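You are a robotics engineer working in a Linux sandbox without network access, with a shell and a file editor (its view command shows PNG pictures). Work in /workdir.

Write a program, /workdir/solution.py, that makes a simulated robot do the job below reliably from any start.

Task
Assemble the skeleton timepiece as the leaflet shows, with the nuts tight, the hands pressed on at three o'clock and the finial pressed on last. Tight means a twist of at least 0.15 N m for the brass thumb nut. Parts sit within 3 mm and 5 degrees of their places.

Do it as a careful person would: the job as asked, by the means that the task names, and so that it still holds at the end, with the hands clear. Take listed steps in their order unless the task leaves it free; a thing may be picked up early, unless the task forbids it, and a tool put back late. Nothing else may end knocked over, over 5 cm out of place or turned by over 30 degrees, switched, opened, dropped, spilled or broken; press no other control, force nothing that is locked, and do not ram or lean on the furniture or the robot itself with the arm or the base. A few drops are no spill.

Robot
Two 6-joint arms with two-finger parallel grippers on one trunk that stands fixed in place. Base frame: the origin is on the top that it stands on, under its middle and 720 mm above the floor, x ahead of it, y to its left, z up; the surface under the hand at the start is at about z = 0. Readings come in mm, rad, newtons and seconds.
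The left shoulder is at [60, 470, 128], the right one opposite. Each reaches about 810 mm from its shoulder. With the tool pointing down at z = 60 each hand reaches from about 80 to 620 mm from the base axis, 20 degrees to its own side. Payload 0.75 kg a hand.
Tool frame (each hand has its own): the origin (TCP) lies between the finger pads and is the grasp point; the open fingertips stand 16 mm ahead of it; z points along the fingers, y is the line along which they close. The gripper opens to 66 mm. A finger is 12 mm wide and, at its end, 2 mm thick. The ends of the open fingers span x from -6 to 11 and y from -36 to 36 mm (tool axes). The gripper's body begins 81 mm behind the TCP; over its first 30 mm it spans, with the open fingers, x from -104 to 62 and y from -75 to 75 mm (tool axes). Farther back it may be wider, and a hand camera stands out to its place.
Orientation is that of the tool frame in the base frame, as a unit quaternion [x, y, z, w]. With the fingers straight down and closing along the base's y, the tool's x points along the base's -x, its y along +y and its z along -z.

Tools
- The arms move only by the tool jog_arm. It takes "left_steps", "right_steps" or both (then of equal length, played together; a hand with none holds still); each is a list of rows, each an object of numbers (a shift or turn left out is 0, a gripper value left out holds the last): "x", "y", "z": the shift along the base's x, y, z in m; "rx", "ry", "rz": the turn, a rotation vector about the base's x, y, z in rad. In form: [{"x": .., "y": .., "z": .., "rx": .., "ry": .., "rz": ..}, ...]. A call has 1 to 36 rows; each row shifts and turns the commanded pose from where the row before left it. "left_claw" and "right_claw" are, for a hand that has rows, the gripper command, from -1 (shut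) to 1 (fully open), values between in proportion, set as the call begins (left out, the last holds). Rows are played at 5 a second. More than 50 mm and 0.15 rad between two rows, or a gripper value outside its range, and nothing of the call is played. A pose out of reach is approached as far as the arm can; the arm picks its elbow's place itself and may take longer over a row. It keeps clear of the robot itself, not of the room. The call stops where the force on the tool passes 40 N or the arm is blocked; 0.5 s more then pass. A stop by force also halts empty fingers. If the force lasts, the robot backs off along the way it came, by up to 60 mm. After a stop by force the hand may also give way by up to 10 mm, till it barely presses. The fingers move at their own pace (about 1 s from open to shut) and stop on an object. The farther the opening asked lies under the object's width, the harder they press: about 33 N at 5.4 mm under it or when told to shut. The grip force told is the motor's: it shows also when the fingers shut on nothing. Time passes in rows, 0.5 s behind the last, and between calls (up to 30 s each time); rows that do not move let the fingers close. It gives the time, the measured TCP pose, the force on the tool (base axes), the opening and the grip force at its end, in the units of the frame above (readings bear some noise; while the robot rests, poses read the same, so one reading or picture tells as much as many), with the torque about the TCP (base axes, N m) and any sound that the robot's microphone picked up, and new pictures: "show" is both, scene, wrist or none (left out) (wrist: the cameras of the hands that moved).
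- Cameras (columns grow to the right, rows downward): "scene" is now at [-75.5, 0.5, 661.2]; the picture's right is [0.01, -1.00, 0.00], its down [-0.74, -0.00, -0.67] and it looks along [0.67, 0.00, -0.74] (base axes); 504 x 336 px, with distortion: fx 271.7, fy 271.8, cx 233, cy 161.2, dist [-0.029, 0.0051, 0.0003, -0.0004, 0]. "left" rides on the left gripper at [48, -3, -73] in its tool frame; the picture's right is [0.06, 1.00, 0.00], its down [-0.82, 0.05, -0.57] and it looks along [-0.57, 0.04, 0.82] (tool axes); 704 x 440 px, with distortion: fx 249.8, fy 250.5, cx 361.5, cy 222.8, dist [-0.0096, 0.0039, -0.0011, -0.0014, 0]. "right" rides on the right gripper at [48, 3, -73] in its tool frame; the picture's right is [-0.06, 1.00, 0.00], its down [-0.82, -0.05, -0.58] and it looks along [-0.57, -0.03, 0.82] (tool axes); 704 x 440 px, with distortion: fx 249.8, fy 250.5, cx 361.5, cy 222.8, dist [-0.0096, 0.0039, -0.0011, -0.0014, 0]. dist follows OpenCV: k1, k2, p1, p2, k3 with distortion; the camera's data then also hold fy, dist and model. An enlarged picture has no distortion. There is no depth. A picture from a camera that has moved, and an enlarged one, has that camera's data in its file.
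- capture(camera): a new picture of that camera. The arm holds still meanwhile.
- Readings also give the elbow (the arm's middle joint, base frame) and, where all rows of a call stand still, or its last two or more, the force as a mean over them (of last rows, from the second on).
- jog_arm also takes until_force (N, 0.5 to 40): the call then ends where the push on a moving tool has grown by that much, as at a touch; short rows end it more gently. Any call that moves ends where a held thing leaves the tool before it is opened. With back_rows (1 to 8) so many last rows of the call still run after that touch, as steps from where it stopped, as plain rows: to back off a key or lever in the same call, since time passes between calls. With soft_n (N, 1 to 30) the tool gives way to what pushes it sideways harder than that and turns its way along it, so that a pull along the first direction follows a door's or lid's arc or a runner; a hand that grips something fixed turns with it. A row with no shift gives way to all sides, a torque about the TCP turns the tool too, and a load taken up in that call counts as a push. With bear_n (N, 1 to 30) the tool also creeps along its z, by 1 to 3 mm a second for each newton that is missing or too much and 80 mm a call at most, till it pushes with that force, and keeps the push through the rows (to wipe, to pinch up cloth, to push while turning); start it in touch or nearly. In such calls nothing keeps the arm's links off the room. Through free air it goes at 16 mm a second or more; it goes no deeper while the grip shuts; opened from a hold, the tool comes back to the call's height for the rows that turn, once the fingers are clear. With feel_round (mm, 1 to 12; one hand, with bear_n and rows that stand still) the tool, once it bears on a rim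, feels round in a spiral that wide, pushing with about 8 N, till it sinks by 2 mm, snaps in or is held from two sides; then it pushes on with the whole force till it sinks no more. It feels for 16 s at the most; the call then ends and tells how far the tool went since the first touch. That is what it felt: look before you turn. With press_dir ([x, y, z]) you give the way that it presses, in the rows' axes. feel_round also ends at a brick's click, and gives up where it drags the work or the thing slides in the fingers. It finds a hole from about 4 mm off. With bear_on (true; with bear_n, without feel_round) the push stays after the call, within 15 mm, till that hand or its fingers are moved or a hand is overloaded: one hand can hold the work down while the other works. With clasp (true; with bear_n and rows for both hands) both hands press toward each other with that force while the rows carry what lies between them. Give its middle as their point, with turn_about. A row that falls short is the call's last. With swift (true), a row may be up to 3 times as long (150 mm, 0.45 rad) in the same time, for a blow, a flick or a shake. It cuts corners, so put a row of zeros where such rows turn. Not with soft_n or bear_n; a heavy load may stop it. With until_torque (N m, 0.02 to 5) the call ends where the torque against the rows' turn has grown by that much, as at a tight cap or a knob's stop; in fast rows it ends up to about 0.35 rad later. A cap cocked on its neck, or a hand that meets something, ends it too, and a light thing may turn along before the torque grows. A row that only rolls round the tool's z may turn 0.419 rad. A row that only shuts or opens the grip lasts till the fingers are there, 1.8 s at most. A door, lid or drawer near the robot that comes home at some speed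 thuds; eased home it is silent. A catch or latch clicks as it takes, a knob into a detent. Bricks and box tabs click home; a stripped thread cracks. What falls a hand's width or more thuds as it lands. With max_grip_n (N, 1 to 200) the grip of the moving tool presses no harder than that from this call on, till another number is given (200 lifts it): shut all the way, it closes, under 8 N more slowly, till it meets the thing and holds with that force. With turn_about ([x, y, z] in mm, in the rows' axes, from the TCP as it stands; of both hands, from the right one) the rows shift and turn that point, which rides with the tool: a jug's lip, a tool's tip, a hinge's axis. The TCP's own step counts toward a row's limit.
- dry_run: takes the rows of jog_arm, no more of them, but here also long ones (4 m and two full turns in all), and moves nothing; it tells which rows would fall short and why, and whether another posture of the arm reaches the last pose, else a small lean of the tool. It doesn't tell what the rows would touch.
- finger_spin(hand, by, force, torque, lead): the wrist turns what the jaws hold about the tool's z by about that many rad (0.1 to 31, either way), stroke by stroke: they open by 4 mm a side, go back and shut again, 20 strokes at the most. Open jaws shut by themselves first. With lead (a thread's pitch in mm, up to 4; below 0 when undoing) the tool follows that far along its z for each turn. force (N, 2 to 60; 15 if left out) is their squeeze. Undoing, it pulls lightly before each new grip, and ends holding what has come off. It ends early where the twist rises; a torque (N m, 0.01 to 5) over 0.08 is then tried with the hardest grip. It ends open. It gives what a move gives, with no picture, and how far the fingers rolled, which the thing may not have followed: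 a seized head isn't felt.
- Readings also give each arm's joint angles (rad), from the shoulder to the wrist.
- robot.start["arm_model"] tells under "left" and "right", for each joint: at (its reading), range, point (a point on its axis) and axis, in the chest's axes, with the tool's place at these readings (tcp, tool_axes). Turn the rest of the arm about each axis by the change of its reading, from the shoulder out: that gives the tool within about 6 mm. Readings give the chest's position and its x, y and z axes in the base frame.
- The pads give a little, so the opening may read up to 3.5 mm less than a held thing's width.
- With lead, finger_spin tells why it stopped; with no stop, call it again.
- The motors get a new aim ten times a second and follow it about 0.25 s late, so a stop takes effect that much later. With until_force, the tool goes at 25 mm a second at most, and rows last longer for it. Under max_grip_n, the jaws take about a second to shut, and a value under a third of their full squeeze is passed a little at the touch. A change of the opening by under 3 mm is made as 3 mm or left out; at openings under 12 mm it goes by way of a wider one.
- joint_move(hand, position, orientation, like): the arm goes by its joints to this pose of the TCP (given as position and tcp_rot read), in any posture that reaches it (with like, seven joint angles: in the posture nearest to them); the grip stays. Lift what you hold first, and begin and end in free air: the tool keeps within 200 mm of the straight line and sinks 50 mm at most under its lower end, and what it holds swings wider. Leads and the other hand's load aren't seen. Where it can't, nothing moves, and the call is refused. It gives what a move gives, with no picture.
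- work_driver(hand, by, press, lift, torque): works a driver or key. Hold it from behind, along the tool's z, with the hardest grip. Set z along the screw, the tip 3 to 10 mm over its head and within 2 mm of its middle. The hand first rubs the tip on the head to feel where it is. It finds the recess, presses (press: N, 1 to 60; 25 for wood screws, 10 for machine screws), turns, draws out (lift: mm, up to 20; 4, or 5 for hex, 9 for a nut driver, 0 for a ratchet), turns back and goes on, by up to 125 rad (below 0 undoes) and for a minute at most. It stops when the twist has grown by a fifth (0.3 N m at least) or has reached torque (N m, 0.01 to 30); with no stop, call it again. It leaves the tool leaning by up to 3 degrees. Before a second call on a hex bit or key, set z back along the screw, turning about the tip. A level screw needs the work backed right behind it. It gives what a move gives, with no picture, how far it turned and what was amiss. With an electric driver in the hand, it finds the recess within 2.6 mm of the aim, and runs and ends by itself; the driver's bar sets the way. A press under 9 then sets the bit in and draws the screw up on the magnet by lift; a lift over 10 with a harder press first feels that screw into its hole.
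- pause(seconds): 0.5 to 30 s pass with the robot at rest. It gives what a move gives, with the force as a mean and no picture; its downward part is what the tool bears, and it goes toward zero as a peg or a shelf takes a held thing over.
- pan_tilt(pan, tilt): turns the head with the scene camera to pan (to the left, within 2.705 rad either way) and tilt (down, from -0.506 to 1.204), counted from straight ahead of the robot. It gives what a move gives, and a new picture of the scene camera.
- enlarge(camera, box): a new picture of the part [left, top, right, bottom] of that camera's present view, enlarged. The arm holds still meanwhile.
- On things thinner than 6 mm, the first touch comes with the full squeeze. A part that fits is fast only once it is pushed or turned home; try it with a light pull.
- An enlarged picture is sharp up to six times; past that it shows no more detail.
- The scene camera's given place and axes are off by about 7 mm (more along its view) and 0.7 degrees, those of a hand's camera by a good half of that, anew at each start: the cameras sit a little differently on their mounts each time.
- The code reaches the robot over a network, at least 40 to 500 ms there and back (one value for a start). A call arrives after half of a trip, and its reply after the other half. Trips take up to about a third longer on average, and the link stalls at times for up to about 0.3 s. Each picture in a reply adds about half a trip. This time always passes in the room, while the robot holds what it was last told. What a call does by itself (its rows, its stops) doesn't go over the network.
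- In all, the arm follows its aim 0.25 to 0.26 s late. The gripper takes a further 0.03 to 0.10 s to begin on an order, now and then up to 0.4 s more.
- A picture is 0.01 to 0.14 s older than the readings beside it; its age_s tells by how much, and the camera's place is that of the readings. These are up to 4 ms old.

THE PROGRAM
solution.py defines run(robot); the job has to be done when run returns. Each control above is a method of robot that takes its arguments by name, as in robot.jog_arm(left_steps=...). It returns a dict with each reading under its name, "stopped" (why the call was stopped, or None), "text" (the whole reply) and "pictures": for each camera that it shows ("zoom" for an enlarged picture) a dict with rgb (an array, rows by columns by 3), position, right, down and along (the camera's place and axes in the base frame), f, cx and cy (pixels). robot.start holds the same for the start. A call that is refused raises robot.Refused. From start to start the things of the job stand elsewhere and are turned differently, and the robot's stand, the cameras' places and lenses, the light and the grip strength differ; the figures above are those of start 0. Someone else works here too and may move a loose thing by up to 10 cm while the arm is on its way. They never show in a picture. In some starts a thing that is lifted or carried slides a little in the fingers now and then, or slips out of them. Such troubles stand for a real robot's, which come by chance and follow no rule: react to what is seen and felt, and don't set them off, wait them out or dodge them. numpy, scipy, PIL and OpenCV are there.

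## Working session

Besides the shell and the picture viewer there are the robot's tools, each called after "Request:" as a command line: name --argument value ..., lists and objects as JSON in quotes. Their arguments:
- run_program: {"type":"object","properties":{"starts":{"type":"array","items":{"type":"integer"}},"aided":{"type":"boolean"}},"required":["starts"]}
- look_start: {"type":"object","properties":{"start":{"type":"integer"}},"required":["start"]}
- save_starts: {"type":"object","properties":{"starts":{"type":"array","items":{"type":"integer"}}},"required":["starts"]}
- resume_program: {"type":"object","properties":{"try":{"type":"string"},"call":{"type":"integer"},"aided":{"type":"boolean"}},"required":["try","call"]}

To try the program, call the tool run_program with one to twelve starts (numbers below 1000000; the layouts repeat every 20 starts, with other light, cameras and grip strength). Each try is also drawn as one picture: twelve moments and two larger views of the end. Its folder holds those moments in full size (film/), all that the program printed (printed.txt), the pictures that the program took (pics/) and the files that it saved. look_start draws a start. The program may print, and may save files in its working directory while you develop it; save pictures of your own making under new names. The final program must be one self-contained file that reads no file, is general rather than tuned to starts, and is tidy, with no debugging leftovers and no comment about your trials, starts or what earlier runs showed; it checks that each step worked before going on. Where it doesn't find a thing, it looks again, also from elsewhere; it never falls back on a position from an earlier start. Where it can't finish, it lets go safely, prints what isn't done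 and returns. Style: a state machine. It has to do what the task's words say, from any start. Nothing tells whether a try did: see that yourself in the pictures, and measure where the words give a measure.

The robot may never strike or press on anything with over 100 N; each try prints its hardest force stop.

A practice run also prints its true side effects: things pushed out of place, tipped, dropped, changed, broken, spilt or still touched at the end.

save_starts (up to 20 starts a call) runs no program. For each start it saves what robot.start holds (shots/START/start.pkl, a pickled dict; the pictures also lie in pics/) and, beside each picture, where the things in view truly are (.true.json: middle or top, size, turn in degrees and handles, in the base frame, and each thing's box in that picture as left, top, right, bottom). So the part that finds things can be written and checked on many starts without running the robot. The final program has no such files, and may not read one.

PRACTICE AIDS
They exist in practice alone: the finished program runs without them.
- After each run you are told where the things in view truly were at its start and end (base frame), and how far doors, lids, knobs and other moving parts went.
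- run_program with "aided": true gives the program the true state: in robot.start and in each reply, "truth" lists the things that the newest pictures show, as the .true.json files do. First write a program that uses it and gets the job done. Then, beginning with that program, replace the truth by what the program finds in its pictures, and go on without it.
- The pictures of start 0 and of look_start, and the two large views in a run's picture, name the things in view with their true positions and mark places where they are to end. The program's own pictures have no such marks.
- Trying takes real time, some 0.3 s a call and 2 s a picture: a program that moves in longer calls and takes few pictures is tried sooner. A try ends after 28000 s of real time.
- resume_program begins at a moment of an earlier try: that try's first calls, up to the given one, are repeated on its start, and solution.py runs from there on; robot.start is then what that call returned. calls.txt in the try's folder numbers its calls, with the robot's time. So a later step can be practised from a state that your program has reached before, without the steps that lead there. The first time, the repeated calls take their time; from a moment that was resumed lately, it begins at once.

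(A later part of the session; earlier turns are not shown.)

```bash
cd /workdir && wc -l src/* && ls runs | tail -30 && ls dev
```

```text
   99 src/a_geometry.py
  154 src/b_shapes.py
  189 src/c_picture.py
  153 src/d_parts.py
  246 src/e_search.py
  302 src/f_arm.py
   84 src/g_plate.py
  111 src/h_scene.py
  134 src/i_grasp.py
  161 src/j_scout.py
  215 src/k_handle.py
  165 src/z_job.py
 2013 total
010_start0
011_start0
011_start17
011_start9
012_start0
012_start10
012_start12
012_start15
012_start16
012_start17
012_start4
012_start9
013_start1
013_start2
013_start3
014_start3
015_start3
016_start3
017_start3
018_start3
019_start3
020_start3
021_start3
022_start3
023_start3
024_start13
024_start3
024_start4
024_start6
024_start7
__pycache__
build.py
cal012.pkl
cal1.py
ds.py
e1.py
e2.py
e_ik.py
ed.py
fing.py
geo0.py
geo1.py
geo2.py
geo3.py
geo4.pkl
geo4.py
ikp.py
j1.py
kin.py
lg.py
lib0.py
mlog.py
mont.py
p0.pkl
p1.pkl
parts0.py
parts1.py
parts2.py
parts3.py
pfit.py
plot.py
resume.txt
sol.py
stop.txt
t1.py
t10.py
t11.py
t12.py
t13.py
t14.py
t15.py
t16.py
t17.py
t18.py
t2.py
t3.py
t4.py
t5.py
t6.py
t7.py
t8.py
t9.pkl
t9.py
tail.py
truth.py
v1.py
v2.py
vis0.py
```

```bash
cd /workdir && cat src/a_geometry.py src/b_shapes.py src/d_parts.py
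```

```text
"""Assembles the skeleton timepiece with two arms and their hand cameras.

Lengths are in mm and angles in rad; a pose is a 4 x 4 matrix in the base frame.
The program is a state machine (class Job, at the end of the file).
"""
from contextlib import suppress
from enum import Enum, auto
from functools import cached_property, lru_cache
from itertools import product

import cv2
import numpy as np
from scipy.spatial.transform import Rotation

cv2.setNumThreads(1)
rad = np.radians
EX, EY, EZ = np.eye(3)


# ---------------------------------------------------------------- geometry

def unit(v):
    v = np.asarray(v, float)
    return v / np.maximum(np.linalg.norm(v, axis=-1, keepdims=True), 1e-12)


def cross(a, b):
    a, b = np.asarray(a, float), np.asarray(b, float)
    return a[..., [1, 2, 0]] * b[..., [2, 0, 1]] - a[..., [2, 0, 1]] * b[..., [1, 2, 0]]


def rot(v):
    return cv2.Rodrigues(np.asarray(v, float))[0]


def rotvec(R):
    return Rotation.from_matrix(R[:3, :3]).as_rotvec()


def pose(p=(0, 0, 0), R=None):
    T = np.eye(4)
    T[:3, 3] = p
    if R is not None:
        T[:3, :3] = R
    return T


def turn(v):
    return pose(R=rot(v))


def raised(T, height):
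    return pose(EZ * height) @ T


def inv(T):
    return pose(-T[:3, :3].T @ T[:3, 3], T[:3, :3].T)


def apply(T, X):
    return np.asarray(X, float) @ T[:3, :3].T + T[:3, 3]


def square_up(M):
    u, _, v = np.linalg.svd(np.asarray(M, float))
    return u @ v


def wrap(a):
    return (a + np.pi) % (2 * np.pi) - np.pi


def angle(a, b):
    return float(np.arccos(np.clip(unit(a) @ unit(b), -1, 1)))


def heading(v):
    return float(np.arctan2(v[1], v[0]))


def swing(a, b):
    """The shortest rotation that takes direction a to direction b."""
    axis = cross(a, b)
    if np.linalg.norm(axis) < 1e-9:
        axis = cross(a, EX if abs(unit(a)[0]) < 0.9 else EY)
    return rot(unit(axis) * angle(a, b))


def moved(T, twist, pivot):
    """T turned about a pivot by twist[:3], then shifted by twist[3:]."""
    R = rot(twist[:3])
    return pose(R @ (T[:3, 3] - pivot) + pivot + twist[3:], R @ T[:3, :3])


def ring(r, z, n, phase=0.0):
    a = (np.arange(n) + phase) * 2 * np.pi / n
    return np.c_[r * np.cos(a), r * np.sin(a), np.full(n, float(z))]


# ------------------------------------------------------------------ shapes
# A shape is a list of solids. Each solid tells where its edges lie as seen from
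# an eye (points and tangents), which points it hides, and how far points are from it.

BRASS, STEEL, DARK, GROUND = range(4)


def outside(aside, z, z0, z1):
    """Signed distance from a prism, given the distance from its outline."""
    beyond = np.maximum(z0 - z, z - z1)
    return np.hypot(np.maximum(aside, 0), np.maximum(beyond, 0)) + np.minimum(np.maximum(aside, beyond), 0)


class Round:
    """A cylinder or cone on the z axis through `at`, with or without a bore."""

    def __init__(self, colour, z0, z1, r0, r1=None, bore=0.0, edges="tbwi", at=(0, 0)):
        self.colour, self.z0, self.z1, self.bore, self.use = colour, z0, z1, bore, edges
        self.r0, self.r1 = r0, r0 if r1 is None else r1
        self.at = np.array([at[0], at[1], 0.0])

    def edges(self, eye):
        """The edges named in `use`: top rim, bottom rim, wall outline, inner rims."""
        eye = eye - self.at
        circles = [(self.r1, self.z1)] * ("t" in self.use) + [(self.r0, self.z0)] * ("b" in self.use)
        if self.bore and "i" in self.use:
            circles += [(self.bore, self.z1 if eye[2] > self.z0 else self.z0)]
        found = []
        for r, z in circles:
            X = ring(r, z, int(np.clip(3 * r + 16, 16, 64)), 0.3)
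            found.append((X + self.at, unit(cross(EZ, X))))
        slope = (self.r1 - self.r0) / (self.z1 - self.z0)
        cosine = (self.r0 + slope * (eye[2] - self.z0)) / max(np.hypot(eye[0], eye[1]), 1e-6)
        if "w" in self.use and abs(cosine) < 0.98:
            n = int(np.clip((self.z1 - self.z0) / 1.5, 2, 14))
            s = (np.arange(n)[:, None] + 0.5) / n
            for side in (-1, 1):
                a = heading(eye) + side * np.arccos(cosine)
                out = np.array([np.cos(a), np.sin(a), 0])
                A, B = out * self.r0 + EZ * self.z0, out * self.r1 + EZ * self.z1
                found.append((A + s * (B - A) + self.at, np.tile(side * unit(B - A), (n, 1))))
        return found

    def hides(self, X, eye, margin):
        X, d = X - self.at, eye - X
        dz = np.where(np.abs(d[:, 2]) < 1e-6, 1e-6, d[:, 2])
        ta, tb = (self.z0 - margin - X[:, 2]) / dz, (self.z1 + margin - X[:, 2]) / dz
        lo, hi = np.maximum(np.minimum(ta, tb), 0), np.minimum(np.maximum(ta, tb), 1)
        slope = (self.r1 - self.r0) / (self.z1 - self.z0)
        r, dr = self.r0 + margin + slope * (X[:, 2] - self.z0), slope * dz
        a = d[:, 0] ** 2 + d[:, 1] ** 2 - dr ** 2
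        b = X[:, 0] * d[:, 0] + X[:, 1] * d[:, 1] - r * dr
        t = np.stack([lo, hi, np.clip(-b / np.where(a > 1e-9, a, 1e-9), lo, hi)])
        rho = np.hypot(X[:, 0] + t * d[:, 0], X[:, 1] + t * d[:, 1])
        return (lo < hi) & (rho < r + t * dr).any(0) & (rho[:2].max(0) > self.bore - margin)

    def distance(self, X):
        z = X[..., 2]
        r = np.interp(z, [self.z0, self.z1], [self.r0, self.r1])
        return outside(np.hypot(X[..., 0] - self.at[0], X[..., 1] - self.at[1]) - r, z, self.z0, self.z1)

    def corners(self):
        return np.vstack([ring(self.r0, self.z0, 20), ring(self.r1, self.z1, 20)]) + self.at


class Slab:
    """A convex outline (counter-clockwise), drawn out from z0 to z1."""
    bore = 0.0

    def __init__(self, colour, z0, z1, outline, step=1.5):
        self.colour, self.z0, self.z1, self.step = colour, z0, z1, step
        self.outline = np.c_[np.array(outline, float), np.zeros(len(outline))]
        self.sides = np.roll(self.outline, -1, axis=0) - self.outline
        self.normals = unit(cross(self.sides, EZ))

    def edges(self, eye):
        found = []
        for A, side in zip(self.outline, self.sides):
            n = max(1, int(np.linalg.norm(side) / self.step))
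            X = A + side * (np.arange(n)[:, None] + 0.5) / n
            found += [(X + EZ * z, np.tile(unit(side), (n, 1))) for z in (self.z0, self.z1)]
        return found

    def hides(self, X, eye, margin):
        N = np.vstack([self.normals, EZ, -EZ])
        limit = np.r_[(self.normals * self.outline).sum(1), self.z1, -self.z0] + margin
        rate, room = (eye - X) @ N.T, limit - X @ N.T
        t = room / np.where(np.abs(rate) < 1e-9, 1e-9, rate)
        lo, hi = np.where(rate < -1e-9, t, 0).max(1), np.where(rate >= -1e-9, t, 1).min(1)
        return np.maximum(lo, 0) < np.minimum(hi, 1)

    def distance(self, X):
        aside = (X @ self.normals.T - (self.normals * self.outline).sum(1)).max(-1)
        return outside(aside, X[..., 2], self.z0, self.z1)

    def corners(self):
        return np.vstack([self.outline + EZ * self.z0, self.outline + EZ * self.z1])


class Lines:
    """Straight edges, each given by its two ends and a count of points. They hide nothing."""
    colour = DARK

    def __init__(self, lines):
        self.found = [(np.linspace(A, B, n), np.tile(unit(np.subtract(B, A)), (n, 1))) for A, B, n in lines]

    def edges(self, eye):
        return self.found

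    def hides(self, X, eye, margin):
        return np.zeros(len(X), bool)


class Mounted:
    """A part at pose T, as a solid of the plate's shape. It has some play there, so few of its edges are used."""
    colour = None

    def __init__(self, solids, T):
        self.solids, self.T = solids, T

    def edges(self, eye):
        found = [edge for solid in self.solids if solid.colour is not None for edge in solid.edges(apply(inv(self.T), eye))]
        return [(apply(self.T, X[::3]), tangents[::3] @ self.T[:3, :3].T) for X, tangents in found]

    def hides(self, X, eye, margin):
        return hidden(self.solids, self.T, X, eye, margin)


def rectangle(half_x, half_y):
    return [(half_x, -half_y), (half_x, half_y), (-half_x, half_y), (-half_x, -half_y)]


def hidden(solids, T, X, eye, margin):
    """Which of the points X (base frame) the solids at pose T hide from the eye."""
    back = inv(T)
    X, eye = apply(back, X), apply(back, eye)
    mask = np.zeros(len(X), bool)
    for solid in solids:
        mask |= solid.hides(X, eye, margin)
    return mask


def visible_edges(solids, T, eye):
    """Edge points and tangents of a shape, in its own frame, that the eye can see, and which are firm.

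    The edges of a solid with no colour, such as a ring of teeth, show only in places.
    """
    local = apply(inv(T), eye)
    found = [(X, tangents, np.full(len(X), solid.colour is not None)) for solid in solids for X, tangents in solid.edges(local)]
    X, tangents, firm = (np.concatenate(column) for column in zip(*found))
    seen = ~hidden(solids, np.eye(4), X, local, -0.06)
    return X[seen], tangents[seen], firm[seen]


# ------------------------------------------------------------------- parts
# A part's frame has its origin in the middle of its foot and z up its bore.

class Kind:
    """A kind of part: its shape, and the bands (radius, from z, to z) where fingers may hold it.

    It is `keyed` if it matters which way it points. `plainness` tells how readily its edges
    are met in pictures, `vividness` how well its colours usually stand out.
    """

    def __init__(self, name, solids, bands=(), keyed=False, reversible=False, plainness=1.0, vividness=0.55):
        self.name, self.solids, self.bands = name, solids, bands
        self.keyed, self.reversible, self.plainness, self.vividness = keyed, reversible, plainness, vividness
        self.corners = np.vstack([solid.corners() for solid in solids])
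        self.height = self.corners[:, 2].max()
        self.centre = EZ * (self.height + self.corners[:, 2].min()) / 2
        self.radius = np.linalg.norm(self.corners - self.centre, axis=1).max()
        self.lumps = [solid.corners() for solid in solids] if self.radius > 100 else [self.corners]
        self.painted = [(solid, solid.corners()) for solid in solids if solid.colour is not None]

    def distance(self, X):
        return np.minimum.reduce([solid.distance(X) for solid in self.solids])

    def resting_tilts(self):
        """The tilts at which the part lies still on a level."""
        tilts = rad(np.arange(-1, 181))
        height = -(np.c_[np.sin(tilts), 0 * tilts, np.cos(tilts)] @ (self.corners - self.centre).T).min(1)
        return [tilt for tilt, a, b, c in zip(tilts[1:], height, height[1:], height[2:]) if b < min(a, c) - 0.02]


class Thing:
    """A part, or the plate, with its best known pose."""

    def __init__(self, kind, T):
        self.kind, self.T, self.mounted = kind, T, False

    @property
    def middle(self):
        return apply(self.T, self.kind.centre)


def arbor(z):
    """The steel tube of a wheel, split where its disc sits."""
    return [Round(STEEL, 0, z, 5.75, bore=2.5, edges="bwi"), Round(STEEL, z, 44, 5.75, bore=2.5, edges="twi")]


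def wheel(name, colour, top, tips, roots, inner, plainness=1.0):
    disc = [Round(None, top - 2, top, tips, bore=inner, edges="tb"),
            Round(None, top - 2, top, roots, bore=inner, edges="t"),
            Round(colour, top - 2, top, (tips + roots) / 2 - 0.3, bore=inner, edges="i"),
            Round(STEEL, top - 9, top - 3, 7.5, edges="")]
    return Kind(name, arbor(top - 2) + disc, [(5.75, top, 44)], plainness=plainness)


def pointer(name, half_width, shoulder, length):
    blade = [(5.5, -half_width), (shoulder, -half_width), (length, 0), (shoulder, half_width), (5.5, half_width)]
    return Kind(name, [Slab(DARK, 0, 1.5, blade, 1), Round(DARK, 0, 10, 6.2, bore=2.5)], [(6.2, 0, 10)], keyed=True, plainness=0.9)


def anchor_arms():
    pieces = [(5, -2.2), (16.4, 10.9), (15.4, 14.9), (3.3, -0.1)], [(16.4, 10.9), (19.6, 18.4), (15.4, 19.4), (15.4, 14.9)]
    pieces += tuple([(-x, y) for x, y in piece[::-1]] for piece in pieces)
    return [Slab(DARK, 27.9, 31.7, piece) for piece in pieces]


def disc_mark(z, r, at=(0, 0)):
    return Round(DARK, z - 0.1, z + 0.01, r, edges="t", at=at)


BARREL = Kind("mainspring barrel", [Round(BRASS, 0, 12, 25, bore=2.5, edges="bwi"), Round(BRASS, 12, 14, 28.8, edges=""),
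                                    Round(None, 12, 14, 29.8, edges="tb"), Round(None, 12, 14.01, 27.8, edges="t"),
                                    arbor(14)[1]], [(5.75, 14, 44)], plainness=1.1, vividness=0.75)
CENTRE = wheel("center wheel", BRASS, 19, 26.8, 24.8, 22)
THIRD = wheel("third wheel", BRASS, 23, 22.8, 20.8, 18)
FOURTH = wheel("fourth wheel", BRASS, 27, 19.8, 17.8, 15)
ESCAPE = wheel("escape wheel", STEEL, 31, 14.2, 12.2, 10, 0.87)
ANCHOR = Kind("pallet anchor", arbor(28) + anchor_arms(), [(5.75, 32, 44)], keyed=True, vividness=0.33)
STEM = Kind("bell stem", [Round(DARK, 0, 50, 8, bore=3.5)], [(8, 0, 50)], reversible=True, vividness=0.38)
PILLAR = Kind("brass pillar", [Round(BRASS, 0, 4, 9, bore=3.5), Round(BRASS, 4, 41, 7, edges="w"),
                               Round(BRASS, 41, 45, 9, bore=3.5)], [(7, 5, 40)], reversible=True, plainness=0.9)
BELL = Kind("steel bell", [Round(None, 0, 8, 26, edges="bw"), Round(STEEL, 8, 14, 24, 22, edges=""),
                           Round(STEEL, 14, 19.9, 22, 10, edges=""), disc_mark(20, 3.7)], [(26, 0, 8)],
            plainness=1.15, vividness=0.8)
BRIDGE = Kind("bridge bar", [Slab(BRASS, 0, 8, rectangle(10, 124), 4), disc_mark(8, 3.5, (0, 112)),
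                             disc_mark(8, 3.5, (0, -112)), disc_mark(8, 2.5, (0, 32))], [(10, 0, 8)], keyed=True)
NUT = Kind("brass thumb nut", [Round(BRASS, 0, 4, 7, bore=3.35, edges="bwi"), Round(None, 3.9, 4, 7, edges="t"),
                               Round(BRASS, 4, 13, 11, bore=3.35, edges=""), Round(BRASS, 12.9, 13, 11, bore=3.35, edges="i"),
                               Round(None, 4, 13, 11.5, bore=3.35, edges="tbw"),
                               Round(None, 4, 13, 11, bore=3.35, edges="t")], [(11.5, 4, 13)], plainness=1.2, vividness=0.6)
DIAL = Kind("clock face", [Round(None, 0, 4, 6, edges=""), Round(BRASS, 4, 13, 28),
                           Round(STEEL, 13, 13.4, 27.05, edges="t"), disc_mark(13.4, 2.96)], [(28, 4, 13)], keyed=True, vividness=0.7)
HOUR = pointer("hour hand", 2.5, 11.9, 16.9)
MINUTE = pointer("minute hand", 1.5, 18.2, 26.2)
FINIAL = Kind("finial", [Round(BRASS, 0, 8.5, 6.5, bore=2.5, edges="bwi"), Round(BRASS, 8.5, 10.7, 6.5, 5.95, edges="tw"),
                         Round(BRASS, 10.7, 12.4, 5.95, 3.5, edges="w"), Round(BRASS, 12.4, 13, 3.5, 1, edges="")], [(6.5, 0, 9)],
              plainness=0.88)

# The plate's frame has its origin in the middle of the brass sheet, on top. Its pins stand in a row along y.
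ROW = -22
BELL_STUD = (38, -50)
STUDS = [(ROW, 118), (ROW, -106), BELL_STUD]
TALL_PIN = (ROW, 38)
STUD_TOP, PIN_TOP, TALL_PIN_TOP = 62.7, 40, 90
MAT, TABLE, PLATE_LEVEL = 10, 0, 36


def pin(at, top):
    return [Round(STEEL, 0, top - 2, 2, edges="bw", at=at), Round(STEEL, top - 2, top, 2, 0.9, edges="tw", at=at)]


def stud(at):
    return [Round(STEEL, 0, 52, 3, edges="bw", at=at), Round(STEEL, 52, STUD_TOP - 0.6, 3, edges="w", at=at),
            Round(STEEL, STUD_TOP - 0.6, STUD_TOP, 3, 2.4, edges="t", at=at)]


PLATE_BODY = [Slab(BRASS, -22, -5, rectangle(72.2, 134.4), 8), Slab(BRASS, -1.4, 0, rectangle(65.05, 127.55), 4)]
PLATE_POSTS = sum([pin((ROW, y), PIN_TOP) for y in (75, 4, -26, -53, -80)] + [stud(at) for at in STUDS],
                  pin(TALL_PIN, TALL_PIN_TOP))
PLATE = Kind("plate", PLATE_BODY + PLATE_POSTS, keyed=True)
KINDS = [BARREL, CENTRE, THIRD, FOURTH, ESCAPE, ANCHOR, STEM, PILLAR, BELL, NUT, DIAL, HOUR, MINUTE, FINIAL]


class Step:
    """One step of the leaflet: which part goes on which post, how high it sits, and which way it points."""

    def __init__(self, kind, post, top, height, yaw=0, fixing=None, mouth=0, bore=(0, 0)):
        self.kind, self.fixing = kind, fixing
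        self.tip = np.array([*post, top], float)
        self.mouth = np.array([*bore, mouth], float)
        self.seat = pose([*post, height], rot(EZ * rad(yaw))) @ pose([-bore[0], -bore[1], 0])
        self.travel = top - height - mouth


LEAFLET = [
    Step(BARREL, (ROW, 75), PIN_TOP, 0),
    Step(CENTRE, TALL_PIN, TALL_PIN_TOP, 0),
    Step(THIRD, (ROW, 4), PIN_TOP, 0),
    Step(FOURTH, (ROW, -26), PIN_TOP, 0),
    Step(ESCAPE, (ROW, -53), PIN_TOP, 0),
    Step(ANCHOR, (ROW, -80), PIN_TOP, 0),
    Step(STEM, BELL_STUD, STUD_TOP, 0),
    *[Step(PILLAR, post, STUD_TOP, 0) for post in STUDS[:2]],
    Step(BELL, BELL_STUD, STUD_TOP, 33, mouth=17),
    Step(BRIDGE, TALL_PIN, TALL_PIN_TOP, 45, bore=(0, 32)),
    *[Step(NUT, post, STUD_TOP, 53, fixing="screw") for post in STUDS],
    Step(DIAL, TALL_PIN, TALL_PIN_TOP, 53),
    Step(HOUR, TALL_PIN, TALL_PIN_TOP, 66.4, yaw=-90, fixing="press"),
    Step(MINUTE, TALL_PIN, TALL_PIN_TOP, 76.4, fixing="press"),
    Step(FINIAL, TALL_PIN, TALL_PIN_TOP, 86.4, fixing="press"),
]
BRIDGE_END = Step(BRIDGE, STUDS[1], STUD_TOP, 45, bore=(0, -112))
```

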